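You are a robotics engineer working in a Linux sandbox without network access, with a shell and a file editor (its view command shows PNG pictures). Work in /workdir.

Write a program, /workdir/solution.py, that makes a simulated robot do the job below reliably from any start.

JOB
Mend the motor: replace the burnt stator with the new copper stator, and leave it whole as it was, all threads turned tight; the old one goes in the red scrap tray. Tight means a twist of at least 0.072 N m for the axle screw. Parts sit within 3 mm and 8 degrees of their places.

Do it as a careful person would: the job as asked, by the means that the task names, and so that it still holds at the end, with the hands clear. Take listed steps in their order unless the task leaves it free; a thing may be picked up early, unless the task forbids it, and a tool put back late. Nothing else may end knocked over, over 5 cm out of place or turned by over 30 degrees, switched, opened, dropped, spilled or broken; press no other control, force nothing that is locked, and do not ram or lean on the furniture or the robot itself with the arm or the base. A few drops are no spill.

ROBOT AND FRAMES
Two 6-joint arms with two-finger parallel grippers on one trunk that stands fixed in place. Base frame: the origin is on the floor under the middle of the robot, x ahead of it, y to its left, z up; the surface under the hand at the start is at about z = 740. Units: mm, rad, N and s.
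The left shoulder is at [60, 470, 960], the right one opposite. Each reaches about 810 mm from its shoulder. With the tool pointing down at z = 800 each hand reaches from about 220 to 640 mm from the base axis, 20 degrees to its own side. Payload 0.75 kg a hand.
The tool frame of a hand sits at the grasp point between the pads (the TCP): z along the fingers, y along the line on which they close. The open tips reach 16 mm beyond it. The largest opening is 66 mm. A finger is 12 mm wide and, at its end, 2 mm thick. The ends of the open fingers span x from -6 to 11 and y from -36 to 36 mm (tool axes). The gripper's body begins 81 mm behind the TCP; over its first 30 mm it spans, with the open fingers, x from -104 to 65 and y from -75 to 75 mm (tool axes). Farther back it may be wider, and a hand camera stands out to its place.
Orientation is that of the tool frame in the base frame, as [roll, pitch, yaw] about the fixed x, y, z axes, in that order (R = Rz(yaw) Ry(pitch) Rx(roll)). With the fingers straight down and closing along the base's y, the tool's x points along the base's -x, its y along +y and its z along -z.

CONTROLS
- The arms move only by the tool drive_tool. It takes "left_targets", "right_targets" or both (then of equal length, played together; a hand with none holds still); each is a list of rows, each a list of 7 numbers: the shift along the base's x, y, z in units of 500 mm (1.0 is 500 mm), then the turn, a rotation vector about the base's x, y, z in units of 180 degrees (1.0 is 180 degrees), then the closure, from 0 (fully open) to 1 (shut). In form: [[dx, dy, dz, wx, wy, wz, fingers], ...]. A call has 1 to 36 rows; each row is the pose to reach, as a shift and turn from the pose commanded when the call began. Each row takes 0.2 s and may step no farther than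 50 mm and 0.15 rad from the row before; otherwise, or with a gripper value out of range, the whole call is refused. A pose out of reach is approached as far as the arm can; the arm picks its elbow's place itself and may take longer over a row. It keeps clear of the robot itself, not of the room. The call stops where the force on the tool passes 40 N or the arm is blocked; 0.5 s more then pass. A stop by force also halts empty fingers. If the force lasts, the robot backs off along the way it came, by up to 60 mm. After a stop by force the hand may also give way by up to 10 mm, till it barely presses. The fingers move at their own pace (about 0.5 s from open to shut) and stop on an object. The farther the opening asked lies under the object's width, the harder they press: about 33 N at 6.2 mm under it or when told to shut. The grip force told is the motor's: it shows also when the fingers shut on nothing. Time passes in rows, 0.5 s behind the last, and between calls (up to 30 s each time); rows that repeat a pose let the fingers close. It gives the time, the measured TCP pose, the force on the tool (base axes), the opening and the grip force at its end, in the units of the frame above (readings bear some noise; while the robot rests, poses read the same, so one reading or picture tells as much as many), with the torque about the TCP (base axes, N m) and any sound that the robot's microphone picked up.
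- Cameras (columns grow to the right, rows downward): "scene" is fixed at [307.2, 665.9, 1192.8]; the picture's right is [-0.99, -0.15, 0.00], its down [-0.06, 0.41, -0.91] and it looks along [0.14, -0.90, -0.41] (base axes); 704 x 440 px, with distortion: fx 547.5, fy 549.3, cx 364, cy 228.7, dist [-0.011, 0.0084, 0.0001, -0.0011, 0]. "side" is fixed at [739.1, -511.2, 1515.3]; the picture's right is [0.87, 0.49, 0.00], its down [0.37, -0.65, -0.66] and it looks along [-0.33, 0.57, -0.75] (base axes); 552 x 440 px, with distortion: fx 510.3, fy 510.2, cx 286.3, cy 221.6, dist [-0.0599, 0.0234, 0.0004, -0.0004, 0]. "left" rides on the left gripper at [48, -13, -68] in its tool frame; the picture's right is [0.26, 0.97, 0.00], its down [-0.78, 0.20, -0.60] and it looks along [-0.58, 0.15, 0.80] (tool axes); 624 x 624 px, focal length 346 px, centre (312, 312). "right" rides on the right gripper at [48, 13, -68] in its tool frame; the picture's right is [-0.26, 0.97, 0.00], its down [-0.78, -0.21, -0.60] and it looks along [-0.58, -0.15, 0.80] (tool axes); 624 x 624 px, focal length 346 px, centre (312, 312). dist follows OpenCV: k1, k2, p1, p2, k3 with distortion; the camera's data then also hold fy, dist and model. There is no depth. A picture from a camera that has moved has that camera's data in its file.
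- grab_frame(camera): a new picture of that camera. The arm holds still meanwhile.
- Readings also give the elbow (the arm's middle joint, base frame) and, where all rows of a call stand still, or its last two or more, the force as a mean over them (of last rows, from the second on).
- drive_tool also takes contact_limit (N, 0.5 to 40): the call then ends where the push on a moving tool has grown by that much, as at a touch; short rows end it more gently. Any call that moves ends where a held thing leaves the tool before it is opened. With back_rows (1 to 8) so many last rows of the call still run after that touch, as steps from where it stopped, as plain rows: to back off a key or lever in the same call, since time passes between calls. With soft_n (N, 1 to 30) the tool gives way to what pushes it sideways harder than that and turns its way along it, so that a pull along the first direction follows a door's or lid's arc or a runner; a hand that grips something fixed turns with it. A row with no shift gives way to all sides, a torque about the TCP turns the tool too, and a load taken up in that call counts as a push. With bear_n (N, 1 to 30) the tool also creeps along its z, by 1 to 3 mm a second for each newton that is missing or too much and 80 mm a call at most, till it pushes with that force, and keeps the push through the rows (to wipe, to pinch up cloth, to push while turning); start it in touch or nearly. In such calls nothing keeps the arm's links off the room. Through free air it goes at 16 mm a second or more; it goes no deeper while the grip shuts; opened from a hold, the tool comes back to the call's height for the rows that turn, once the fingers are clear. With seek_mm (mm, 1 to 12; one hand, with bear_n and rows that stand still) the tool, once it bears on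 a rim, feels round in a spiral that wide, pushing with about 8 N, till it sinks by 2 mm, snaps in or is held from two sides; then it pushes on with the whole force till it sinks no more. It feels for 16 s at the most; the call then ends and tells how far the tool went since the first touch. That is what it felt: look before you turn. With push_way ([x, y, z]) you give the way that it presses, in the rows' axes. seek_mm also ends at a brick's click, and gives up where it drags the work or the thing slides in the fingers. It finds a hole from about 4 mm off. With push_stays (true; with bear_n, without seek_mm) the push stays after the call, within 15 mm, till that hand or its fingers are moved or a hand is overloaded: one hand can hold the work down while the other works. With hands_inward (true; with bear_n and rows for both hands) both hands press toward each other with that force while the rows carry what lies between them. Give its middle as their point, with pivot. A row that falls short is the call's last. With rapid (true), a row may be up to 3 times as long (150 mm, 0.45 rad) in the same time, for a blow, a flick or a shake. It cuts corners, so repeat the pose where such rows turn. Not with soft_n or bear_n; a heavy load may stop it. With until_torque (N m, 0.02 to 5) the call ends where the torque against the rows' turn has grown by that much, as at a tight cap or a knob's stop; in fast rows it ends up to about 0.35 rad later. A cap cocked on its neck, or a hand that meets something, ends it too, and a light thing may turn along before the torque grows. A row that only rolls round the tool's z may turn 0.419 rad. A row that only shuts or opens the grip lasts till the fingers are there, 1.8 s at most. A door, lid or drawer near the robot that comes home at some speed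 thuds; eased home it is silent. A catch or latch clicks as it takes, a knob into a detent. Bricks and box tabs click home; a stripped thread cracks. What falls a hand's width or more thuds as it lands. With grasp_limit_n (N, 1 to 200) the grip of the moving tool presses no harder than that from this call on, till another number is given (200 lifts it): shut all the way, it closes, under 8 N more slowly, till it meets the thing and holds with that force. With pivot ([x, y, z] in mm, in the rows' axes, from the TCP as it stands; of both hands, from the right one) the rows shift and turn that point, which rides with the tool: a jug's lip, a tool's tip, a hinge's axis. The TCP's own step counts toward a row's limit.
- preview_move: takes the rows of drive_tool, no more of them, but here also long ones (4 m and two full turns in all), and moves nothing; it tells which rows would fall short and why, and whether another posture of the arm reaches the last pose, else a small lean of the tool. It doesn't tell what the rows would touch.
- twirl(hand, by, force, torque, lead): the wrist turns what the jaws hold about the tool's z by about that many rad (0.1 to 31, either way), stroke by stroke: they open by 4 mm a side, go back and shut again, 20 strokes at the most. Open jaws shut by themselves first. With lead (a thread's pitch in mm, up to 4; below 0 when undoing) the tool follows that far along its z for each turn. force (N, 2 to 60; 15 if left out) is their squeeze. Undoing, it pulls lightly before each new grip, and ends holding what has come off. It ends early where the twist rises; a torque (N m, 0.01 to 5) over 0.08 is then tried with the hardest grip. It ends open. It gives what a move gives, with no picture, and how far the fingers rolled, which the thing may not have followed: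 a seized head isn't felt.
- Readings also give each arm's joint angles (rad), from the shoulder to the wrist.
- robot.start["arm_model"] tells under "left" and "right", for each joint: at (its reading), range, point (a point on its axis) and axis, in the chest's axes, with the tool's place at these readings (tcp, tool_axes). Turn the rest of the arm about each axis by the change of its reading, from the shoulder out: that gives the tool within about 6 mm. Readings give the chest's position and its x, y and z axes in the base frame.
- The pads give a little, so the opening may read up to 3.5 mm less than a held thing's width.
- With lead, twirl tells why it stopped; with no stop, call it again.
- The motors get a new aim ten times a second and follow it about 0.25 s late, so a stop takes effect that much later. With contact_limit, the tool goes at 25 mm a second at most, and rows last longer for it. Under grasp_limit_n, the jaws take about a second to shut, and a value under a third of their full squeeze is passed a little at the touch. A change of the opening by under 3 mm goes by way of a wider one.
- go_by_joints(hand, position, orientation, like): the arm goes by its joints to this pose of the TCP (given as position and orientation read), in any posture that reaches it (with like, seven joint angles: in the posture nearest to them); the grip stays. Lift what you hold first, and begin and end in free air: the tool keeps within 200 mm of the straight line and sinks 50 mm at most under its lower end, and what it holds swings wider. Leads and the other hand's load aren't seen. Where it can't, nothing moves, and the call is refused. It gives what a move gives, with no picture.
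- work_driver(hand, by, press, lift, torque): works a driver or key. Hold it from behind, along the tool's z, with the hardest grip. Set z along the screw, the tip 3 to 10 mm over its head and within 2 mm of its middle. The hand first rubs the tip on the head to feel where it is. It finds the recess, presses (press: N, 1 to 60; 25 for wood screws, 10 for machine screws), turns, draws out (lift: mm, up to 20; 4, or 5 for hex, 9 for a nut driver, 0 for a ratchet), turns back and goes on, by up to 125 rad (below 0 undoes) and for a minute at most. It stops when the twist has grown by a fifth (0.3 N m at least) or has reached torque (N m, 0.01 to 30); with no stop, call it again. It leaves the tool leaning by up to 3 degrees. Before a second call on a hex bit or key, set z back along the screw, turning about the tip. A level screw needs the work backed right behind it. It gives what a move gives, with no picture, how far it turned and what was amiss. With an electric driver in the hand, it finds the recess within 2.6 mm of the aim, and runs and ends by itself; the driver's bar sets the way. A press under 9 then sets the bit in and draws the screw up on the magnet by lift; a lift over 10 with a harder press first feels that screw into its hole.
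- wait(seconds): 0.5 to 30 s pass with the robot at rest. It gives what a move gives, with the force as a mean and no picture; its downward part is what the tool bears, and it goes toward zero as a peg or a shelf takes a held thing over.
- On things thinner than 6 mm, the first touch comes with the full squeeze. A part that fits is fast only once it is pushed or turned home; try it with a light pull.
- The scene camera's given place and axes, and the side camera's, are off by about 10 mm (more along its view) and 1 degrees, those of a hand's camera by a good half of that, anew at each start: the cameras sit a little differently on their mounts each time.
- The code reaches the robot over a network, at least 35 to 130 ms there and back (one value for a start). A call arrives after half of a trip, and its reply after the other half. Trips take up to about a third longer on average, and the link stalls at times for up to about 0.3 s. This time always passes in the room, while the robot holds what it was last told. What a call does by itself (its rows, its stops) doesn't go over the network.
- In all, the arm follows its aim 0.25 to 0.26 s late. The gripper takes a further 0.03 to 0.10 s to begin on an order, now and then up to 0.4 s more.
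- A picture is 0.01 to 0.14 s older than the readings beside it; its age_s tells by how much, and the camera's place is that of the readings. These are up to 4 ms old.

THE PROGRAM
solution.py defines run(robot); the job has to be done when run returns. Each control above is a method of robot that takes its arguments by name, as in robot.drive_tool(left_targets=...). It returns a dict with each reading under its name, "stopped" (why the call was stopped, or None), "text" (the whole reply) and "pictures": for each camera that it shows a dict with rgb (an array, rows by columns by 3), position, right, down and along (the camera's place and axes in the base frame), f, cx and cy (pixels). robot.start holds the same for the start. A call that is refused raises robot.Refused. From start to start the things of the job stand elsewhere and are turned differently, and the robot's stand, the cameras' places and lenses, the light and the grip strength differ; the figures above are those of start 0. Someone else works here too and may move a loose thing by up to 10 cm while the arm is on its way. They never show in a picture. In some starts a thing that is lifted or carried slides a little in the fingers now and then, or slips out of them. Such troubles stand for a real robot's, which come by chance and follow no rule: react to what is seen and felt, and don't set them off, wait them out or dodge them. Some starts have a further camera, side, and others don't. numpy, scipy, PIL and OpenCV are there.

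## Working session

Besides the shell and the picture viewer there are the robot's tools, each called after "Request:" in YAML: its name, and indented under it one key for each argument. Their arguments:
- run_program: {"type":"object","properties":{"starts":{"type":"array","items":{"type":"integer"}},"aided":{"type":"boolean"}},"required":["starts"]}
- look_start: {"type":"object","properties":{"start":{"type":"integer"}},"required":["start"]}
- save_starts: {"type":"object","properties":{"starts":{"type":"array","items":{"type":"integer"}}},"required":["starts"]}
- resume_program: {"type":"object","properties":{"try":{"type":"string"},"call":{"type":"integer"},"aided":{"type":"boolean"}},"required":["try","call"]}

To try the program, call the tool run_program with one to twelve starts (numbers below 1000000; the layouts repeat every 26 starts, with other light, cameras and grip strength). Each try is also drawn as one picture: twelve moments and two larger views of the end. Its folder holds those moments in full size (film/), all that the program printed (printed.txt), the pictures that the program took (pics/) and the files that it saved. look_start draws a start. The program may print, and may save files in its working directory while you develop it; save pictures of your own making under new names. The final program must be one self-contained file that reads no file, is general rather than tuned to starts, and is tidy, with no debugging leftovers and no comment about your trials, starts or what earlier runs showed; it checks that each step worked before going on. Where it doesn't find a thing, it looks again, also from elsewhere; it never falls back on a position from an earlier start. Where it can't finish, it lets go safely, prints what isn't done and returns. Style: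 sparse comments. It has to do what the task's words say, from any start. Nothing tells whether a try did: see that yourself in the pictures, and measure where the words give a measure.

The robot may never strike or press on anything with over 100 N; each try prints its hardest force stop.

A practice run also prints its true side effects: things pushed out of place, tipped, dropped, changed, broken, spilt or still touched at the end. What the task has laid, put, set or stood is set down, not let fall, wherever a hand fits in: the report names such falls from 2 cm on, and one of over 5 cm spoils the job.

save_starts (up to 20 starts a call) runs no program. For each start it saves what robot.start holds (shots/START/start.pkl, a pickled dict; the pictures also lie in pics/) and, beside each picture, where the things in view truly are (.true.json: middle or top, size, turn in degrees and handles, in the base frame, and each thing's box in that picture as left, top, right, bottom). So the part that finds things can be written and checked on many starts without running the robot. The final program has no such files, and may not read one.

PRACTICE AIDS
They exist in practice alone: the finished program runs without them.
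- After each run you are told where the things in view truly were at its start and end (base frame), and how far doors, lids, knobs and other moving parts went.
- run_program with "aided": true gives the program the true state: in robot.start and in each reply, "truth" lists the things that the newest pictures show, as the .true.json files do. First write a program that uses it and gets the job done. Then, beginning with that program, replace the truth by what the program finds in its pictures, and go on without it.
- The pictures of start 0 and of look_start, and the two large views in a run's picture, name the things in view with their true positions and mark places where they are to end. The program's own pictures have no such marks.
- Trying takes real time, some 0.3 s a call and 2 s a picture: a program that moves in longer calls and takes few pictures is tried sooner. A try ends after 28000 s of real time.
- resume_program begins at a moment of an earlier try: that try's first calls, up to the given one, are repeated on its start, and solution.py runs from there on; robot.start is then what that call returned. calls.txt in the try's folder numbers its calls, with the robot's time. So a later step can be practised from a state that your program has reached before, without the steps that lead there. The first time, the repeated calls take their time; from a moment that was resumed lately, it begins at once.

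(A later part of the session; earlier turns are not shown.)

```bash
cd /workdir && sed -n 360,368p solution.py; sed -n 403,692p solution.py; sed -n 1110,1204p solution.py; sed -n 1388,1470p solution.py
```

```text
# The three straight edges of a fingertip, in tool axes from its pad's plane.
FINGER = np.array([[[10.5, 7.36, 4.], [8.1, 2.01, 16.15]],
                   [[8.1, 0., 16.15], [-1.6, -.13, 15.84]],
                   [[-1.6, -.13, 15.84], [-5.9, 1.08, 4.05]]])
TIP = 16.


PLAY = vec(2.5, 14, 6, 4, 5, 4) / 1000
SAG = vec(0, -22, -7, 0, 1, 0) / 1000
RUN_UP = vec(6, 12, 10, 12, 12, 12) / 1000
OPEN = 66.
ROLL = 2.9


class Stuck(Trouble):
    pass


class Lost(Trouble):
    def __init__(self, thing, how='is not where it was'):
        super().__init__(f'the {thing.name} {how}')
        self.thing = thing


class Arm:
    """One arm. Poses count from the top of the motor's plate, under the axle (the site), and are true ones:
    the readings are corrected by the joint offsets that the pictures reveal."""

    def __init__(self, robot, hand, state):
        self.robot, self.hand, self.state = robot, hand, state
        self.side = 1 if hand == 'left' else -1
        self.chain = Chain(robot.start['arm_model'][hand], np.array(robot.start['chest position']))
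        self.site = np.eye(3), vec(0, 0, 750)
        self.offsets, self.sag, self.landings, self.heading = np.zeros(6), SAG, 0, np.zeros(6)
        self.aim, self.in_step, self.closure = self.q, False, 0.
        self.load = self.held = None
        self.views = []
        picture = robot.start['pictures'][hand]
        given, (p, R) = Shot(picture), self.read_pose()
        self.given_mount = self.mount = R.T @ given.R, R.T @ (given.t - p)
        self.balance = white_balance(picture)
        self.mount_known = False
        self.measure_mount(picture)

    def reading(self, name):
        return self.state[f'{self.hand}_{name}']

    def read_pose(self):
        return np.array(self.reading('position'), float), Rotation.from_euler('xyz', self.reading('orientation')).as_matrix()

    def to_site(self, p, R=np.eye(3)):
        return (p - self.site[1]) @ self.site[0], self.site[0].T @ R

    def from_site(self, p, R):
        return p @ self.site[0].T + self.site[1], self.site[0] @ R

    def place(self, q):
        return self.to_site(*self.chain.forward(q + self.offsets)[:2])

    @property
    def q(self):
        return self.chain.inverse(*self.read_pose(), np.array(self.reading('joint angles'))[JOINTS])

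    @property
    def pose(self):
        return self.place(self.q)

    @property
    def p(self):
        return self.pose[0]

    @property
    def R(self):
        return self.pose[1]

    @property
    def width(self):
        return self.reading('gripper_width')

    def slack(self, p, R):
        return self.chain.slack(*self.from_site(p, R))

    def outward(self, p):
        """The yaw that looks from the shoulder toward p."""
        return azimuth(p - self.to_site(self.chain.shoulder)[0])

    def within_reach(self, p, R):
        """p, drawn toward the shoulder if it is too far off."""
        p, back = np.array(p, float), spin(self.outward(p))[:, 0] * 3
        for _ in range(200):
            if self.slack(p, R) > 5:
                break
            p -= back
        return p

    def leaned(self, p, R, slack):
        """R, with the tips swung outward as far as it takes to have this much slack."""
        angle = np.clip((slack - self.slack(p, R)) / self.chain.hand, 0, .15)
        return rot(-angle * spin(self.outward(p))[:, 1]) @ R

    def joints_for(self, p, R, near=None):
        return self.chain.inverse(*self.from_site(p, R), (self.q if near is None else near) + self.offsets) - self.offsets

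    def posture(self, p, R):
        """Joint angles for a pose, with the wrist unwound."""
        outward = self.outward(p)
        return self.joints_for(p, R, vec(-self.side * outward, .3, 1.6, 0, 1.25, -self.side * wrap(outward - heading_of(R))))

    def lose_step(self):
        self.aim, self.in_step = self.q + self.sag, False

    def note(self, reply):
        self.state.update({k: v for k, v in reply.items() if k.startswith(('left_', 'right_'))})
        return reply

    def jump(self, q):
        """Go by the joints, which also makes the commanded pose known exactly."""
        aim = q + self.sag
        p, R, _ = self.chain.forward(aim)
        try:
            reply = self.note(self.robot.go_by_joints(hand=self.hand, position=p.tolist(), like=np.insert(aim, 2, 0).tolist(),
                                                      orientation=Rotation.from_matrix(R).as_euler('xyz').tolist()))
        except self.robot.Refused:
            return
        self.aim, self.in_step = aim, True
        if reply['stopped']:
            self.lose_step()

    def play(self, aims, closures=None):
        """Send joint aims as rows of drive_tool; a step that is too long for a row is split."""
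        closures = [self.closure] * len(aims) if closures is None else closures
        steps, last = [], self.aim
        for aim, closure in zip(aims, closures):
            (p0, R0, _), (p1, R1, _) = self.chain.forward(last), self.chain.forward(aim)
            if self.in_step and np.abs(aim - last)[:5].max() < 1e-9:
                parts = int(abs(aim[5] - last[5]) / .415) + 1
            else:
                parts = int(max(norm(p1 - p0) / 44, norm(rotvec(R1 @ R0.T)) / .14, np.abs(aim - last).max() / .3)) + 1
            steps += [(last + (aim - last) * i / parts, closure) for i in range(1, parts + 1)]
            last = aim
        while steps:
            (p0, R0, _), rows = self.chain.forward(self.aim), []
            for aim, closure in steps[:36]:
                p, R, _ = self.chain.forward(aim)
                rows.append([*((p - p0) / 500).tolist(), *(rotvec(R @ R0.T) / np.pi).tolist(), float(closure)])
            try:
                reply = self.note(self.robot.drive_tool(**{self.hand + '_targets': rows}))
            except self.robot.Refused as refusal:
                self.lose_step()
                raise Trouble(f'a move was refused ({refusal})')
            self.aim, self.closure, steps = aim, closure, steps[36:]
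            made = not reply['stopped'] and np.abs(self.q - aim).max() < .3
            if not made:
                self.lose_step()
                steps = []
            if self.load and self.width < self.load.width - 8:
                self.load.fell = True
                raise Lost(self.let_go(), 'slipped out of the fingers')
        return made

    def follow(self, poses):
        qs = [self.q]
        for p, R in poses:
            qs.append(self.joints_for(p, R, qs[-1]))
        return qs

    def line(self, p, R, step):
        """Joint angles along the straight line to a pose, both ends included."""
        p0, R0 = self.pose
        turn = rotvec(R @ R0.T)
        count = int(max(norm(p - p0) / step, norm(turn) / .13)) + 1
        return self.follow((p0 + s * (p - p0), rot(s * turn) @ R0) for s in np.arange(1, count + 1) / count)

    def lead(self, qs):
        """Aims that take the joints through these angles in spite of sag and friction."""
        aims = []
        for before, q in zip(qs, qs[1:]):
            self.heading = np.where(np.abs(q - before) > 4e-4, np.sign(q - before), self.heading)
            aims.append(q + self.sag + self.heading * PLAY)
        return aims

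    def learn(self, q):
        """The sag is a running mean of the misses since the arm came here."""
        self.landings += 1
        self.sag = self.sag + np.clip(q - self.q, -.025, .025) / min(self.landings + .7, 5)

    def move(self, p, R, step=40.):
        return self.play(self.lead(self.line(p, R, step)))

    def land(self, p, R, side=.5, height=1., tries=6, rise=12 * UP, worst=30.):
        """Come down on a pose till it is met; friction repeats only when each joint arrives the same way."""
        goal = self.joints_for(p, R)
        back = self.joints_for(p + rise, R, goal) - goal
        way = np.where(np.abs(back) > .001, np.sign(back), 1)
        if abs(back[0]) < .001:
            way[0] = -way[3]  # their sideways swings cancel
        back = way * np.maximum(np.abs(back), RUN_UP)
        for _ in range(tries):
            free = self.play(self.lead(self.line(p + rise, R, 25)[:-1] + [goal + back * s for s in (1, 1, .6, .25, 0)]))
            miss = self.p - p
            if not free or miss[2] > worst:
                return False
            self.learn(goal)
            if norm(miss[:2]) < side and abs(miss[2]) < height:
                break
        return norm(miss[:2]) < 2 * side and abs(miss[2]) < 2 * height

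    def grip(self, width):
        return self.play([self.aim], [float(np.clip(1 - width / OPEN, 0, 1))])

    def roll(self, angle):
        return self.play([np.r_[self.aim[:5], angle]])

    def twist(self, angle, press=0.):
        """Roll the wrist with no push left in the other joints, but for an aim that lies press mm lower."""
        self.heading, easy = np.zeros(6), (self.joints_for(self.p - press * UP, self.R) + self.sag)[:5]
        return self.play([np.r_[easy, self.aim[5]], np.r_[easy, angle]])

    def relax(self):
        """Take off whatever push the command still holds."""
        self.heading = np.zeros(6)
        self.play([self.q + self.sag])

    def lower(self, p, R):
        """Go straight down toward p for as long as the tool makes way; tells whether it all but got there."""
        height = self.p[2] - p[2]
        while True:
            self.move(p + max(height - 9, -6) * UP, R, step=2.5)
            before, height = height, self.p[2] - p[2]
            if height < 1.8 or before - height < 1.5 or norm((self.p - p)[:2]) > 3.5:
                return height < 3.5

    def hold(self, part):
        p, R = self.pose
        self.load, self.held, part.fell = part, (R.T @ part.R, (part.t - p) @ R), False

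    def carry_along(self):
        p, R = self.pose
        self.load.R, self.load.t = R @ self.held[0], p + R @ self.held[1]

    def let_go(self):
        self.carry_along()
        part, self.load = self.load, None
        return part

    def measure_mount(self, picture):
        R, t, share = find_mount(picture, *self.given_mount, self.width)
        if share > .85:
            self.mount, self.mount_known = (R, t), True

    def look(self):
        picture = self.robot.grab_frame(camera=self.hand)['pictures'][self.hand]
        if not self.mount_known and self.width > OPEN - 3:
            self.measure_mount(picture)
        shot = Shot(picture, balance=self.balance)
        shot.q = self.q
        self.place_camera(shot)
        cover_fingers(shot, *self.pose, self.width)
        return shot

    def place_camera(self, shot):
        p, R = self.place(shot.q)
        shot.R, shot.t = R @ self.mount[0], p + R @ self.mount[1]

    def shift_site(self, by):
        self.site = self.site[0], self.site[1] + self.site[0] @ by

    def calibrate(self, shot, fit):
        """Work out the joint offsets and the site anew, with one more view of the motor."""
        p, R = self.place(shot.q)
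        noise = np.diag(vec(.4, .4, .5, .002, .002, .003) ** 2)
        weight = np.linalg.inv(np.linalg.inv(fit.information + np.diag(vec(1, 1, 1, 100, 100, 100) * 1e-3)) + noise)
        axes = np.kron(np.eye(2), self.site[0])
        self.views.append((shot.q, R.T @ fit.R, R.T @ (fit.t - p), axes @ weight @ axes.T))
        for _ in range(3):
            H = np.diag(np.r_[[1 / .04 ** 2] * 6, 1e-6, 1e-6, 1 / 3 ** 2, 1e-3])
            b = H @ np.r_[self.offsets, 0, 0, self.site[1][2] - 750, 0]
            for q, R_seen, t_seen, weight in self.views:
                p, R, J = self.chain.forward(q + self.offsets)
                e = np.r_[p + R @ t_seen - self.site[1], rotvec(R @ R_seen @ self.site[0].T)]
                A = np.c_[J, -np.eye(6)[:, [0, 1, 2, 5]]]
                A[:3, :6] += np.cross(J[3:].T, R @ t_seen).T
                H, b = H + A.T @ weight @ A, b + A.T @ weight @ e
            x = -np.linalg.solve(H, b)
            self.offsets = self.offsets + x[:6]
            self.site = spin(x[9]) @ self.site[0], self.site[1] + x[6:9]


# Sizes of the motor, from the top of its plate.
TABLE = -10.
PLATE = (45.1, 60.1)
FLANGE = (24.5, 25.)
AXLE = 61.
WASHER = 67.
SCREW = 71.3
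DRIVER = 152.

class Hands:
    """Looking, moving, taking and setting down, with either arm."""

    def __init__(self, robot):
        state = dict(robot.start)
        self.right, self.left = Arm(robot, 'right', state), Arm(robot, 'left', state)
        self.bell, self.bearing, self.burnt, self.copper = Bell(), Bearing(), BurntStator(), NewStator(mounted=False)
        self.tray = Tray()
        self.bench = Bench((self.bell, self.bearing, self.burnt, self.copper), self.tray)
        self.busy = None
        self.heading, self.lean = None, 0.

    def travel(self, arm, p, R):
        """Go to a pose, as low as clears what stands on the way."""
        if self.busy not in (None, arm):
            self.rest(self.busy)
        self.busy = arm
        if norm(p - arm.p) > 70:
            arm.sag, arm.landings = SAG, 0
        (p0, R0), q0, q1 = arm.pose, arm.q, arm.posture(arm.within_reach(p, R), R)
        shares = np.linspace(0, 1, int(max(norm(p - p0) / 12, np.abs(q1 - q0).max() / .06)) + 2)
        turns = np.array([arm.place(q0 + s * (q1 - q0))[1] for s in shares])
        line = p0 + shares[:, None] * (p - p0)
        for height in np.r_[np.arange(min(p0[2], p[2]), CEILING, 8), CEILING]:
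            path = np.array([arm.within_reach(np.r_[a[:2], max(a[2], height)], Q) for a, Q in zip(line, turns)])
            if self.bench.clearance(arm, path, turns, arm.width).min() > MARGIN:
                break
        free = path[0][2] < p0[2] + 2 or arm.move(path[0], R0, step=20)
        free = free and arm.play(arm.lead(arm.follow(list(zip(path, turns))[::-2][::-1][1:] or [(path[-1], R)])))
        free = free and (path[-1][2] < p[2] + 2 or arm.move(arm.within_reach(p, R), R, step=20))
        if not free:
            raise Trouble(f'the {arm.hand} hand was stopped on its way')
        if not arm.in_step:
            arm.jump(q1)

    def rest(self, arm):
        self.travel(arm, *arm.to_site(vec(300, 400 * arm.side, 1020), facing(0)))
        self.busy = None

    def look(self, arm):
        """A picture; what the hand holds is measured in it, then masked."""
        shot = arm.look()
        if arm.load:
            part = arm.load
            arm.carry_along()
            part.measured = not part.vague and self.measure_load(arm, shot)
            cover(shot, part.body() * 1.05 @ part.R.T + part.t)
        return shot

    def measure_load(self, arm, shot):
        part, axes = arm.load, arm.R
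        fit = part.fit(shot, part.R, part.t, (7, .4, 9), (.02, .46, .2), axes)
        if not fit:
            return False
        turn = between(fit.R[:, 2], part.R[:, 2])
        if norm(turn) < .06:
            fit = part.fit(shot, rot(turn) @ fit.R, fit.t, (1, .4, 1), (.008, .008, .05), axes) or fit
        part.R, part.t = fit.R, fit.t
        arm.hold(part)
        return True

    def look_at(self, arm, place, height, back=0., turn=0.):
        R = facing(arm.outward(place) + turn)
        p = arm.within_reach(place + height * UP + back * R[:, 0], R)
        while p[2] < CEILING and self.bench.clearance(arm, p, R, OPEN) < MARGIN:
            p = arm.within_reach(p + 8 * UP, R)
        self.travel(arm, p, R)
        if not arm.load and arm.width < OPEN - 3:
            arm.grip(OPEN)
        return self.look(arm)

    def best_find(self, thing, shots):
        fits = [fit for shot in shots for fit in thing.search(shot) if self.bench.on_table(fit.t)]
        fits = [fit for fit in fits if not thing.vague or self.bench.gap(fit.t, (thing,)) > 0]
        return max(fits, key=Fit.score, default=None)

    def sight(self, thing, shot, shift=8.):
        """Measure a thing anew; tells how far it is from where it was thought to be."""
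        fit = thing.fit(shot, thing.R, thing.t, (shift, shift, .5 if thing.vague else 4), (.015, .015, .55))
        if not fit:
            raise Lost(thing)
        moved = norm((fit.t - thing.t)[:2])
        thing.adopt(fit, shot)
        return moved

    def anchor(self, arm, shot):
        """Put the site where this picture shows the motor's base."""
        prior = [2, 2, .01, .002, .002, .01]
        fit = fit_outline(shot.greyness(), base_outline, np.eye(3), np.zeros(3), prior, (9, 6, 4, 2.5, 1.5, 1.5))
        if fit.share > .6 and fit.count > 25:
            arm.shift_site(fit.t)
            arm.place_camera(shot)
            if arm.load:
                arm.carry_along()

PINCH = 1.5
# A cross recess that follows the short stroke looks least like itself.
LONG_STROKE, SHORT_STROKE = 1.75 * np.pi, .75 * np.pi
TRIES = 6


class Job(Hands):
    def __init__(self, robot):
        super().__init__(robot)
        self.washer, self.screw = Washer(), Screw()

    def survey(self):
        """Find the motor, calibrate each arm on it, and map the table."""
        right, left = self.right, self.left
        left.jump(left.joints_for(*left.to_site(vec(300, 400, 1020), facing(0))))
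        shots = []
        for x, y, yaw in LOOKOUTS:
            p, R = right.to_site(vec(x, y, 1000), facing(yaw))
            right.move(p, R) if right.in_step else right.jump(right.joints_for(p, R))
            shots.append(right.look())
        self.busy = right
        fits = [fit for fit in (spot_motor(shot, np.arange(-1.5, 1.6, .1)) for shot in shots) if fit]
        if not fits:
            raise Trouble("can't find the motor")
        best = max(fits, key=lambda fit: fit.count)
        right.shift_site(best.t * [1, 1, 0])
        right.site = right.site[0] @ spin(azimuth(best.R[:, 0])), right.site[1]
        self.calibrate(right, shots, ((70, 190, -.6, .1), (100, 175, -.2, .3), (25, 180, -1.2, 0), (10, 120, -.6, 0)))
        left.site, left_shots = right.site, []
        for x, y, yaw in LOOKOUTS[1::3]:
            self.travel(left, *left.to_site(vec(x, -y, 1000), facing(-yaw)))
            left_shots.append(left.look())
        self.calibrate(left, left_shots, ((300, 215, 0, .35), (220, 190, .5, .35), (170, 170, -.4, .3), (130, 140, 0, .4)))
        for thing in (self.tray, self.copper):
            fit = self.best_find(thing, shots + left_shots)
            if fit:
                thing.R, thing.t = fit.R, fit.t
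        self.bench.redraw()
        self.lean = tilt(right.leaned(90 * UP, DOWN, 32))
        self.heading = heading_of(self.grasp(self.burnt, self.best_grasp(right, self.burnt)[1], 0)[1])

    def level(self):
        """The bell, seen from close by, gives the site's exact height."""
        arm, bell = self.right, self.bell
        self.travel(arm, (SCREW + 28) * UP, facing(self.heading, self.lean))
        shot = arm.look()
        for _ in range(2):
            self.sight(bell, shot)
            arm.shift_site((bell.t[2] - bell.seat) * UP)
            arm.place_camera(shot)
            self.anchor(arm, shot)
            bell.t, bell.home = bell.seat * UP, bell.R

    def calibrate(self, arm, shots, stances):
        def use(shot):
            arm.place_camera(shot)
            fit = spot_motor(shot, (-.1, 0, .1))
            if fit and norm(fit.t[:2]) < (30 if arm.views else 90):
                arm.calibrate(shot, fit)

        def chart():
            for shot in shots if arm.views else ():
                arm.place_camera(shot)
                self.bench.add(shot)

        for shot in shots:
            use(shot)
        if arm is self.right:
            chart()
        for back, height, turn, lean in stances:
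            outward = arm.outward(np.zeros(3))
            R = facing(outward + turn, lean)
            p = arm.within_reach(height * UP - back * spin(outward)[:, 0], R)
            while p[2] < CEILING and self.bench.clearance(arm, p, R, OPEN) < 1.5 * MARGIN:
                p = arm.within_reach(p + 8 * UP, R)
            self.travel(arm, p, R)
            shots.append(arm.look())
            use(shots[-1])
        if len(arm.views) < 2 or np.abs(arm.offsets).max() > .16:
            arm.views, arm.offsets = [], np.zeros(6)
            raise Trouble(f"the {arm.hand} hand doesn't see the motor well enough")
        chart()
```

```bash
cd /workdir && cat old/e19.py; echo; cat old/e20.py; echo; cat e21.py; ls runs | sed -n 20,32p; for r in 023 024 025; do echo == $r; cut -c1-200 runs/${r}_*/out.txt | head -70; done
```

```text
def run(robot):
    try: main(robot)
    finally: finish()
def main(robot):
    robot, a, l, S, g1, R1, ax = load(robot, '/workdir/runs/021_start1/state_over.pkl')
    c = S.t + [.4, -.2, -.8]; L = 838 - 744.7
    def snap(tag):
        s = a.look(); keep(s, tag, p=a.p, Rt=a.R, w=a.width, mt=S.t, mR=S.R, truth=robot.truth); print('snap', tag, a.p - c, np.degrees(between(a.R[:, 2], -UP)), 'j6 %.2f' % a.q[5], a.width, a.reading('contact_force'), a.reading('torque'))
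    def still(n=4):
        T = []
        for i in range(n): a.note(robot.wait(seconds=.5)); T.append(a.reading('torque')[2])
        return '%.3f +-%.3f lag %.1f' % (np.mean(T), np.std(T), 1000 * (a.aim[5] - a.q[5]))
    a.shift([0, 0, 10]); a.roll(-2.8); R = a.R; R = rot(between(R[:, 2], -UP)) @ R; snap('rolled')
    p = c + [0, 0, 71 + L]
    a.land(p + [0, 0, 3], R, side=.4); snap('over'); robot.show('yellow screwdriver')
    a.move(p - [0, 0, 3], R, step=2); snap('touch'); q = a.joints_for(p - [0, 0, 2 + 10], R); a.play([q + a.sag]); snap('press')
    j0 = a.aim[5]
    for d in np.arange(1, 50) * .11:
        r = a.roll(j0 + d); t = robot.thing('axle screw'); u = robot.thing('yellow screwdriver')
        print('  %.0f' % np.degrees(d), still(), a.p - p, a.reading('contact_force')[2], a.width, 'screw', t['yaw'], 'driver', u['yaw'], u['tilt'], robot.thing('brass cup washer')['yaw'])
        if r['stopped']: break
    snap('end')

def run(robot):
    try: main(robot)
    finally: finish()
def main(robot):
    state = {k: v for k, v in robot.start.items() if k.startswith(('left_', 'right_')) or k == 't'}
    robot, a, l, S = load(robot, '/workdir/runs/020_start1/state_driver.pkl'); a.state.update(state); a.aim = a.q + a.sag; a.closure = 1 - a.width / 66
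    c = S.t + [.4, -.2, -.8]; L = 838 - 744.7
    def snap(tag):
        s = a.look(); keep(s, tag, p=a.p, Rt=a.R, w=a.width, mt=S.t, mR=S.R, truth=robot.truth); print('snap', tag, a.p - c, np.degrees(between(a.R[:, 2], -UP)), 'j6 %.2f' % a.q[5], a.width, a.reading('contact_force'), a.reading('torque'))
    def still(n=3):
        T = []
        for i in range(n): a.note(robot.wait(seconds=.5)); T.append(a.reading('torque')[2])
        return '%.3f +-%.3f lag %.1f' % (np.mean(T), np.std(T), 1000 * (a.aim[5] - a.q[5]))
    a.grip(30); a.shift([0, 0, 30]); a.jump(c + [0, 0, 200], a.R); a.grip(46, grasp_limit_n=200)
    top, col = vec(388.94, -323.53, 893.9), vec(387.22, -324.91, 821.07); ax = unit(top - col)
    R = rot(between(UP, ax)) @ facing(np.radians(-23)); g = col + ax * (838 - col[2])
    a.roll(.7); a.move(g + ax * 110, R); a.land(g + ax * 90, R, side=1.5, height=3); a.move(g + ax * 12, R, step=15); a.land(g, R, side=.8)
    a.grip(0); g1, R1 = a.pose; a.move(g1 + ax * 35, R1, step=8); a.move(g1 + ax * 100, R1, step=15)
    a.move(c + [0, 0, 71 + 22 + L], DOWN); a.roll(-1); R = a.R; R = rot(between(R[:, 2], -UP)) @ R
    p = c + [0, 0, 71 + L]
    a.land(p + [0, 0, 3], R, side=.4); snap('over'); robot.show('yellow screwdriver', 'axle screw')
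    a.move(p - [0, 0, 3], R, step=2); q = a.joints_for(p - [0, 0, 2 + 10], R); a.play([q + a.sag]); snap('press')
    j0 = a.aim[5]; y0 = robot.thing('axle screw')['yaw']
    for d in np.arange(1, 50) * .05:
        r = a.roll(j0 + d); t = robot.thing('axle screw'); u = robot.thing('yellow screwdriver')
        if t['yaw'] == y0 and abs(a.aim[5] - a.q[5]) < .01: continue
        print('  %.0f' % np.degrees(d), still(), a.p - p, a.width, 'screw', t['yaw'], 'driver', u['yaw'], u['tilt'], robot.thing('brass cup washer')['yaw'])
        if r['stopped'] or wrap(y0 - t['yaw'], 360) > 25: break
    j0 = a.aim[5]; y0 = t['yaw']; print('back')
    for d in np.arange(1, 30) * -.08:
        r = a.roll(j0 + d); t = robot.thing('axle screw'); u = robot.thing('yellow screwdriver')
        print('  %.0f' % np.degrees(d), still(2), a.p - p, a.width, 'screw', t['yaw'], 'driver', u['yaw'], u['tilt'], robot.thing('brass cup washer')['yaw'])
        if r['stopped'] or wrap(t['yaw'] - y0, 360) > 55: break

def run(robot):
    try: main(Spy(robot))
    except Exception: print(traceback.format_exc())
    finally: dump()
def main(robot):
    t0 = time.time()
    state = dict(robot.start); a, l = Arm(robot, 'right', state), Arm(robot, 'left', state)
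    print('start', t0, a.mount_known, l.mount_known, a.balance)
    l.jump(l.joints_for(*l.to_site(vec(300, 400, 1020), facing(0))))
    shots = []; TAG[0] = 'tour'
    for x, y, yaw in ((300, -330, 0), (440, -230, 0), (300, -120, .3), (300, -10, 1)):
        p, R = a.to_site(vec(x, y, 1000), facing(yaw))
        if a.in_step: a.move(p, R)
        else: a.jump(a.joints_for(p, R))
        shots.append(a.look())
    fits = [spot_motor(s, np.arange(-1.5, 1.6, .1)) for s in shots]
    print([f and (round(f.share, 2), f.count, f.t, np.degrees(rotvec(f.R))) for f in fits])
    best = max((f for f in fits if f), key=lambda f: f.count)
    a.site = spin(azimuth(best.R[:, 0])), a.site[1] + best.t * [1, 1, 0]
    def use(s):
        a.place_camera(s); f = spot_motor(s, (-.1, 0, .1)); print('view', f and (round(f.share, 2), f.count, f.t, np.degrees(rotvec(f.R))))
        if f: a.calibrate(s, f); print('   ', a.site[1], np.degrees(a.offsets))
    for s in shots: use(s)
    h = a.outward(np.zeros(3)); TAG[0] = 'survey'
    for d, yaw, lean in (([-70, 0, 190], -.6, .1), ([-100, 20, 175], -.2, .3), ([-25, 0, 180], -1.2, 0), ([-10, 0, 120], -.6, 0)):
        R = facing(h + yaw, lean); p = spin(h) @ vec(*d)
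        while a.slack(p, R) < 8: p = p - spin(h)[:, 0] * 3
        a.move(p, R); shots.append(a.look()); use(shots[-1])
    for s in shots: a.place_camera(s)
    a.move(a.p * [1, 1, 0] + [0, 0, 190] - spin(h)[:, 0] * 40, a.R)
    m = np.array(robot.thing('rotor bell')['centre']) * [1, 1, 0] + [0, 0, 750]
    c = np.array(robot.thing('copper stator')['centre']) - m; TAG[0] = 'copper'
    h = a.outward(c)
    for z, yaw in ((95, 0), (75, -.8), (75, .5)):
        for lean in np.arange(0, .65, .1):
            R = facing(h + yaw, lean); p = c - R[:, 2] * z
            if a.slack(p, R) > 8:
                if norm(c[:2]) < 110: p[2] = max(p[2], 100)
                if a.slack(p, R) < 5: continue
                if z == 95: a.move(np.r_[p[:2] - spin(h)[:2, 0] * 30, 185], R)
                a.move(p, R); a.look(); break
    a.move(a.p * [1, 1, 0] + [0, 0, 190] - spin(h)[:, 0] * 60, a.R)
    print('end', time.time() - t0, robot.t)
018_start1
019_start1
020_start1
021_start1
022_start1
023_start1
024_start1
025_start1
026_start0
026_start12
026_start14
026_start16
026_start18
== 023
snap rolled [  0.57  -1.17 182.31] [ 0.21 -0.15  0.  ] j6 -2.79 23.5 [-0.9, -0.6, -4.7] [0.14, -0.15, -0.01]
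   land True 1 miss [ 0.22 -0.15  0.01] [ 0.02  0.04 -0.08] sag [  1. -20.  -9.   1.   2.   3.] 1.7s
snap over [  0.22  -0.15 167.31] [-0.02 -0.04  0.  ] j6 -2.79 23.5 [1.0, 0.6, 2.0] [-0.07, 0.26, -0.03]
   TRUE yellow screwdriver ([464.0, -150.0, 903.0], 110.0, 1)
snap touch [  1.6   -0.15 161.73] [-0.07  0.12  0.  ] j6 -2.79 23.5 [2.5, 2.7, 4.2] [-0.06, 0.19, 0.0]
snap press [  2.39  -0.36 160.95] [-0.25  0.31  0.  ] j6 -2.79 24.0 [3.0, 1.4, 9.5] [-0.38, 0.33, 0.03]
  6 0.007 +-0.013 lag 7.1 [ 3.37 -0.25 -3.49] 2.9 23.7 screw 1.0 driver 104.0 1 -90.0
  13 0.005 +-0.018 lag 1.8 [ 3.27 -0.86 -4.4 ] 3.9 23.7 screw 1.0 driver 97.0 1 -90.0
  19 0.037 +-0.013 lag 8.2 [ 3.27 -0.95 -4.4 ] 5.5 23.7 screw 2.0 driver 91.0 1 -90.0
  25 0.028 +-0.022 lag 3.0 [ 3.17 -1.35 -4.39] 5.4 23.7 screw -2.0 driver 85.0 1 -90.0
  32 0.045 +-0.026 lag 5.0 [ 3.18 -1.65 -4.3 ] 2.5 23.7 screw -6.0 driver 79.0 1 -91.0
  38 0.103 +-0.011 lag 11.9 [ 3.28 -1.95 -4.38] 7.5 23.7 screw -12.0 driver 73.0 1 -91.0
  44 0.133 +-0.028 lag 11.5 [ 3.08 -2.14 -4.47] 7.6 23.7 screw -18.0 driver 66.0 1 -91.0
  50 0.152 +-0.015 lag 15.0 [ 2.88 -2.24 -4.38] 1.6 23.7 screw -24.0 driver 61.0 1 -92.0
  57 0.217 +-0.028 lag 21.5 [ 2.88 -2.46 -4.5 ] 4.9 23.6 screw -29.0 driver 55.0 1 -92.0
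  63 0.305 +-0.046 lag 26.4 [ 2.67 -2.45 -4.59] 6.9 23.6 screw -35.0 driver 49.0 1 -93.0
  69 0.333 +-0.039 lag 28.7 [ 2.08 -2.13 -4.78] 4.2 23.6 screw -41.0 driver 43.0 1 -93.0
  76 0.328 +-0.033 lag 31.2 [ 1.78 -1.62 -4.78] 5.2 23.7 screw -47.0 driver 37.0 1 -94.0
  82 0.405 +-0.045 lag 39.4 [ 1.38 -1.   -4.87] 5.1 23.7 screw -52.0 driver 32.0 1 -94.0
  88 0.460 +-0.031 lag 45.7 [ 0.79 -0.49 -4.76] 4.0 23.6 screw -58.0 driver 26.0 0 -95.0
  95 0.475 +-0.040 lag 49.2 [ 0.59  0.62 -4.87] 4.8 23.6 screw -63.0 driver 21.0 1 -95.0
  101 0.483 +-0.089 lag 38.7 [ 0.49  1.03 -4.96] 6.3 23.6 screw -69.0 driver 15.0 1 -96.0
  107 0.503 +-0.088 lag 40.1 [ 0.39  1.34 -4.97] 2.2 23.6 screw -73.0 driver 11.0 2 -96.0
  113 0.333 +-0.094 lag 27.8 [ 0.5   1.34 -4.97] 1.8 23.6 screw -79.0 driver 5.0 2 -97.0
  120 0.290 +-0.037 lag 25.6 [ 0.59  1.44 -4.96] 1.5 23.2 screw -82.0 driver 2.0 1 -97.0
  126 0.373 +-0.030 lag 32.2 [ 0.59  1.64 -5.16] 2.1 22.4 screw -83.0 driver 1.0 1 -97.0
  132 0.240 +-0.029 lag 23.9 [ 0.79  2.35 -5.45] 6.5 21.7 screw -84.0 driver 1.0 1 -97.0
  139 0.208 +-0.028 lag 20.5 [ 0.79  2.24 -5.56] 1.6 20.3 screw -84.0 driver 1.0 1 -97.0
  145 0.682 +-0.029 lag 70.2 [ 0.69  2.36 -5.54] 3.3 20.0 screw -84.0 driver 0.0 1 -98.0
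  151 0.650 +-0.162 lag 45.9 [ 0.69  2.15 -5.55] 3.0 20.0 screw -90.0 driver -6.0 1 -98.0
  158 0.473 +-0.089 lag 42.2 [ 1.19  1.52 -5.58] 1.2 20.0 screw -96.0 driver -12.0 1 -99.0
  164 0.492 +-0.097 lag 41.0 [ 1.29  1.43 -5.56] 2.1 20.0 screw -102.0 driver -18.0 1 -99.0
  170 0.542 +-0.094 lag 45.3 [ 1.19  1.34 -5.54] 1.9 20.0 screw -108.0 driver -24.0 1 -100.0
  176 0.643 +-0.124 lag 52.0 [ 1.28  1.01 -5.58] 3.9 20.1 screw -114.0 driver -30.0 1 -100.0
  183 0.642 +-0.100 lag 55.4 [ 1.19  1.03 -5.55] 3.0 20.1 screw -119.0 driver -36.0 1 -100.0
  189 0.673 +-0.119 lag 54.3 [ 1.    1.15 -5.54] 0.5 20.2 screw -125.0 driver -41.0 1 -101.0
  195 0.755 +-0.108 lag 65.1 [ 1.09  0.93 -5.45] 1.6 20.2 screw -131.0 driver -47.0 1 -101.0
  202 0.802 +-0.138 lag 67.8 [ 1.09  0.92 -5.47] 2.6 20.3 screw -136.0 driver -52.0 1 -102.0
  208 0.672 +-0.097 lag 63.0 [ 0.8   1.23 -5.47] 2.5 21.3 screw -140.0 driver -56.0 1 -102.0
  214 0.682 +-0.118 lag 57.8 [-0.1   1.84 -5.39] 5.3 21.6 screw -144.0 driver -60.0 2 -103.0
  221 0.510 +-0.282 lag 4.5 [ 0.    2.14 -4.99] 5.6 22.3 screw -146.0 driver -62.0 2 -103.0
  227 0.033 +-0.013 lag -0.5 [ 0.2   1.92 -4.9 ] 6.0 22.3 screw -146.0 driver -74.0 1 -103.0
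  233 0.025 +-0.017 lag 3.6 [ 0.49  1.71 -5.02] 4.2 22.3 screw -146.0 driver -80.0 1 -103.0
  239 0.005 +-0.033 lag 9.0 [ 0.69  1.6  -5.02] 1.5 22.3 screw -146.0 driver -87.0 1 -103.0
  246 0.020 +-0.027 lag 5.0 [ 0.99  1.59 -5.03] 1.3 22.3 screw -146.0 driver -93.0 1 -103.0
  252 0.010 +-0.007 lag 3.9 [ 1.19  1.49 -5.03] 1.7 22.3 screw -146.0 driver -100.0 1 -103.0
  258 0.010 +-0.012 lag 7.2 [ 1.39  1.38 -5.03] 2.5 22.3 screw -146.0 driver -106.0 1 -103.0
  265 0.035 +-0.011 lag 8.3 [ 1.39  1.08 -5.13] 1.6 22.2 screw -146.0 driver -112.0 1 -103.0
  271 0.010 +-0.024 lag 6.3 [ 1.58  0.87 -5.14] 1.9 22.2 screw -146.0 driver -119.0 1 -103.0
  277 0.017 +-0.015 lag 3.9 [ 1.68  0.77 -5.04] 1.9 22.2 screw -146.0 driver -125.0 1 -103.0
  284 0.010 +-0.012 lag 1.8 [ 1.88  0.96 -5.13] 5.0 22.2 screw -146.0 driver -132.0 1 -103.0
  290 0.007 +-0.016 lag 3.0 [ 1.78  0.89 -5.3 ] 2.7 22.2 screw -146.0 driver -138.0 1 -103.0
  296 0.020 +-0.027 lag 2.1 [ 1.78  0.78 -5.92] 0.5 22.2 screw -146.0 driver -145.0 1 -103.0
  303 0.007 +-0.023 lag 6.5 [ 1.88  0.07 -5.93] 0.2 22.2 screw -146.0 driver -151.0 1 -103.0
  309 0.570 +-0.047 lag 56.4 [ 1.78  0.08 -6.01] 6.0 22.2 screw -147.0 driver -153.0 1 -103.0
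snap end [  1.78   0.08 158.29] [-0.14  0.61  0.  ] j6 2.55 22.2 [6.1, 4.2, 6.0] [-0.24, 0.21, 0.51]
== 024
   land True 1 miss [ 0.01 -0.12  1.25] [ 0.18 -0.04  0.17] sag [  1. -19.  -6.  -1.   1.   4.] 1.6s
   land True 1 miss [ 0.65 -0.1   0.48] [-0.04  0.07  0.05] sag [  2. -20.  -3.  -1.  -3.   5.] 1.8s
   land True 2 miss [-0.27 -0.02 -0.97] [-0.22 -0.03  0.05] sag [  0. -24.  -4.   3.  -2.   2.] 3.2s
snap over [ -0.27  -0.02 166.33] [ 0.22  0.03 -0.  ] j6 -1.00 24.0 [1.2, 0.8, 2.4] [-0.07, 0.26, -0.03]
   TRUE yellow screwdriver ([464.0, -149.0, 902.0], 7.0, 1)
   TRUE axle screw ([465.0, -150.0, 811.0], -90.0, 0)
snap press [ -0.51   0.77 160.83] [-0.6   0.19  0.  ] j6 -1.00 23.9 [5.3, 3.6, 10.0] [-0.31, 0.5, -0.05]
  3 -0.017 +-0.012 lag 5.6 [-0.81  1.3  -4.15] 23.9 screw -89.0 driver 5.0 1 -90.0
  6 0.010 +-0.008 lag 5.1 [-0.61  1.6  -4.15] 23.9 screw -89.0 driver 2.0 2 -90.0
  9 0.060 +-0.008 lag 6.6 [-0.51  1.6  -4.14] 23.9 screw -89.0 driver -1.0 2 -90.0
  11 0.040 +-0.008 lag 6.0 [-0.61  1.8  -4.34] 23.9 screw -89.0 driver -4.0 2 -90.0
  14 0.070 +-0.022 lag 10.1 [-0.61  2.01 -4.33] 23.9 screw -91.0 driver -6.0 2 -90.0
  17 0.077 +-0.009 lag 10.0 [-0.51  2.22 -4.42] 23.9 screw -93.0 driver -9.0 2 -90.0
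  20 0.063 +-0.009 lag 6.8 [-0.41  2.12 -4.32] 23.9 screw -96.0 driver -12.0 2 -90.0
  23 0.127 +-0.029 lag 12.3 [-0.21  2.12 -4.42] 23.9 screw -99.0 driver -14.0 2 -90.0
  26 0.157 +-0.009 lag 18.8 [-0.01  2.1  -4.43] 23.9 screw -102.0 driver -17.0 2 -90.0
  29 0.133 +-0.019 lag 15.4 [ 0.09  2.01 -4.42] 23.9 screw -104.0 driver -20.0 2 -90.0
  32 0.157 +-0.009 lag 17.0 [ 0.19  1.9  -4.44] 23.9 screw -107.0 driver -22.0 2 -90.0
  34 0.210 +-0.029 lag 29.1 [ 0.29  1.9  -4.44] 23.9 screw -109.0 driver -25.0 2 -90.0
  37 0.223 +-0.037 lag 21.7 [ 0.69  1.99 -4.23] 23.9 screw -112.0 driver -28.0 2 -91.0
  40 0.277 +-0.005 lag 31.6 [ 0.69  1.89 -4.23] 23.9 screw -115.0 driver -31.0 2 -91.0
  43 0.293 +-0.017 lag 37.0 [ 0.78  1.79 -4.22] 23.9 screw -117.0 driver -33.0 2 -91.0
back
  -5 -0.025 +-0.005 lag -7.6 [ 0.69  2.01 -4.29] 23.9 screw -118.0 driver -31.0 2 -91.0
  -9 0.000 +-0.000 lag -5.2 [ 0.59  2.1  -4.31] 23.9 screw -118.0 driver -27.0 2 -91.0
  -14 -0.075 +-0.005 lag -6.1 [ 0.39  2.2  -4.32] 23.9 screw -118.0 driver -22.0 2 -91.0
  -18 -0.200 +-0.050 lag -22.5 [ 0.18  2.31 -4.3 ] 23.9 screw -115.0 driver -19.0 2 -91.0
  -23 -0.215 +-0.035 lag -27.4 [-0.21  2.62 -4.61] 23.9 screw -110.0 driver -14.0 2 -91.0
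  -28 -0.125 +-0.035 lag -12.0 [-0.41  2.72 -4.62] 23.6 screw -105.0 driver -9.0 2 -91.0
  -32 -0.120 +-0.010 lag -9.4 [-0.71  2.83 -4.62] 23.6 screw -100.0 driver -5.0 2 -91.0
  -37 -0.075 +-0.005 lag -14.9 [-1.11  2.73 -4.51] 23.6 screw -96.0 driver 0.0 2 -91.0
  -41 -0.020 +-0.010 lag -3.2 [-1.21  2.72 -4.42] 23.6 screw -90.0 driver 5.0 2 -90.0
  -46 -0.015 +-0.015 lag -9.9 [-1.51  2.83 -4.52] 23.6 screw -86.0 driver 10.0 3 -90.0
  -50 -0.035 +-0.005 lag -5.9 [-1.41  2.93 -4.53] 23.6 screw -81.0 driver 15.0 3 -90.0
  -55 -0.065 +-0.005 lag -6.9 [-1.61  2.94 -4.51] 23.6 screw -76.0 driver 19.0 3 -90.0
  -60 -0.035 +-0.015 lag -5.0 [-1.81  2.84 -4.53] 23.6 screw -71.0 driver 24.0 3 -90.0
  -64 -0.030 +-0.020 lag -10.0 [-2.11  2.84 -4.63] 23.6 screw -66.0 driver 28.0 3 -90.0
  -69 -0.045 +-0.015 lag -3.2 [-2.11  2.53 -4.54] 23.6 screw -62.0 driver 33.0 3 -90.0
  -73 -0.060 +-0.010 lag -4.0 [-2.21  2.54 -4.53] 23.6 screw -57.0 driver 38.0 3 -90.0
== 025
   land True 1 miss [ 0.3  -0.12  1.86] [ 0.25 -0.13  0.34] sag [  2. -18.  -6.  -1.   1.   7.] 1.6s
   land True 1 miss [-0.15 -0.4   0.18] [-0.11  0.18 -0.01] sag [  2. -18.  -5.  -1.  -3.   7.] 1.6s
   land True 3 miss [ 0.32 -0.17 -0.13] [ 0.16  0.28 -0.24] sag [  1. -23.  -3.   1.  -2.   1.] 4.8s
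snap over [  0.32  -0.17 167.17] [-0.16 -0.28  0.  ] j6 -1.00 23.7 [0.6, 1.6, 2.8] [-0.12, 0.29, -0.06]
   TRUE yellow screwdriver ([465.0, -149.0, 902.0], 7.0, 1)
   TRUE axle screw ([465.0, -150.0, 811.0], -69.0, 0)
snap press [  0.     0.4  161.28] [-0.04  0.41  0.  ] j6 -1.00 23.7 [2.8, 1.8, 9.6] [-0.45, 0.39, 0.05]
  77 0.053 +-0.005 lag 9.5 [ 1.48 -0.12 -4.41] 23.6 screw -69.0 driver -70.0 1 -92.0
  83 0.113 +-0.005 lag 19.1 [ 1.68 -0.33 -4.41] 23.6 screw -69.0 driver -75.0 1 -92.0
  86 0.433 +-0.029 lag 53.9 [ 1.59 -0.22 -4.4 ] 23.6 screw -69.0 driver -75.0 1 -93.0
  89 0.513 +-0.026 lag 52.6 [ 1.39 -0.   -4.48] 23.6 screw -71.0 driver -77.0 1 -93.0
  92 0.607 +-0.057 lag 63.0 [ 1.29  0.21 -4.47] 23.6 screw -73.0 driver -79.0 1 -93.0
  95 0.567 +-0.042 lag 60.7 [ 0.9   0.92 -4.27] 23.5 screw -74.0 driver -80.0 2 -94.0
  97 0.543 +-0.012 lag 54.5 [ 0.3   1.55 -4.36] 23.5 screw -75.0 driver -81.0 2 -94.0
  100 0.483 +-0.033 lag 51.8 [ 0.1   1.95 -4.75] 23.4 screw -75.0 driver -81.0 2 -95.0
  103 0.463 +-0.039 lag 43.3 [-0.1   2.06 -4.85] 23.1 screw -76.0 driver -82.0 2 -95.0
  106 0.400 +-0.022 lag 39.0 [-0.2   2.06 -4.95] 22.9 screw -76.0 driver -82.0 2 -95.0
  109 0.360 +-0.029 lag 34.7 [-0.3   1.96 -4.96] 22.5 screw -76.0 driver -82.0 1 -95.0
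  112 0.200 +-0.008 lag 22.0 [-0.6   2.36 -4.77] 21.9 screw -77.0 driver -82.0 2 -96.0
  115 0.170 +-0.008 lag 20.4 [-0.8   2.75 -4.78] 21.3 screw -77.0 driver -82.0 2 -96.0
  117 0.243 +-0.005 lag 28.7 [-0.9   2.85 -4.8 ] 20.9 screw -77.0 driver -82.0 2 -96.0
  120 0.363 +-0.048 lag 41.8 [-0.8   3.05 -5.  ] 20.5 screw -77.0 driver -83.0 2 -96.0
  123 0.480 +-0.022 lag 57.8 [-0.8   3.05 -4.99] 20.4 screw -77.0 driver -83.0 2 -96.0
  126 0.450 +-0.082 lag 41.3 [-0.7   3.05 -5.  ] 20.4 screw -77.0 driver -83.0 2 -96.0
  129 0.393 +-0.074 lag 39.6 [-0.5   2.94 -5.  ] 20.4 screw -80.0 driver -86.0 2 -97.0
  132 0.473 +-0.090 lag 45.6 [-0.4   2.94 -5.  ] 20.4 screw -83.0 driver -89.0 2 -97.0
  135 0.437 +-0.082 lag 36.6 [-0.2   3.15 -4.99] 20.4 screw -86.0 driver -92.0 2 -97.0
  138 0.413 +-0.069 lag 38.7 [-0.1   3.15 -4.99] 20.4 screw -89.0 driver -95.0 2 -98.0
  140 0.437 +-0.058 lag 45.5 [-0.    2.95 -4.98] 20.4 screw -91.0 driver -97.0 2 -98.0
back
  -5 -0.020 +-0.020 lag -6.8 [-0.11  2.74 -5.08] 20.4 screw -94.0 driver -98.0 2 -98.0
  -9 -0.050 +-0.010 lag -7.2 [-0.5   2.85 -4.98] 20.4 screw -94.0 driver -93.0 2 -98.0
  -14 -0.005 +-0.005 lag -8.7 [-0.5   2.84 -5.09] 20.4 screw -94.0 driver -89.0 2 -98.0
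  -18 -0.440 +-0.010 lag -56.7 [-0.5   2.84 -5.09] 20.4 screw -94.0 driver -88.0 2 -98.0
  -23 -0.615 +-0.015 lag -69.0 [-0.31  2.31 -5.13] 20.4 screw -92.0 driver -86.0 2 -97.0
  -28 -0.595 +-0.005 lag -64.5 [-0.41  2.31 -5.13] 20.4 screw -87.0 driver -81.0 2 -97.0
  -32 -0.580 +-0.030 lag -65.0 [-0.51  2.31 -5.13] 20.4 screw -83.0 driver -77.0 2 -97.0
  -37 -0.525 +-0.015 lag -56.0 [-0.61  2.31 -5.12] 20.4 screw -78.0 driver -72.0 2 -96.0
  -41 -0.470 +-0.030 lag -55.0 [-0.71  2.32 -5.12] 20.4 screw -73.0 driver -67.0 2 -96.0
  -46 -0.450 +-0.040 lag -45.6 [-0.81  2.32 -5.12] 20.4 screw -68.0 driver -62.0 2 -95.0
  -50 -0.395 +-0.015 lag -45.4 [-1.01  2.32 -5.33] 20.4 screw -64.0 driver -58.0 2 -95.0
  -55 -0.350 +-0.020 lag -42.1 [-1.11  2.32 -5.32] 20.4 screw -59.0 driver -53.0 2 -95.0
  -60 -0.355 +-0.035 lag -36.6 [-1.21  2.33 -5.31] 20.4 screw -54.0 driver -48.0 3 -94.0
  -64 -0.350 +-0.000 lag -32.4 [-1.41  2.32 -5.33] 20.4 screw -49.0 driver -43.0 3 -94.0
  -69 -0.285 +-0.015 lag -34.6 [-1.61  2.33 -5.11] 20.4 screw -44.0 driver -39.0 3 -94.0
  -73 -0.260 +-0.000 lag -29.8 [-1.71  2.33 -5.12] 20.4 screw -39.0 driver -34.0 3 -93.0
  -78 -0.220 +-0.010 lag -21.8 [-1.91  2.44 -5.12] 20.4 screw -34.0 driver -29.0 3 -93.0
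```

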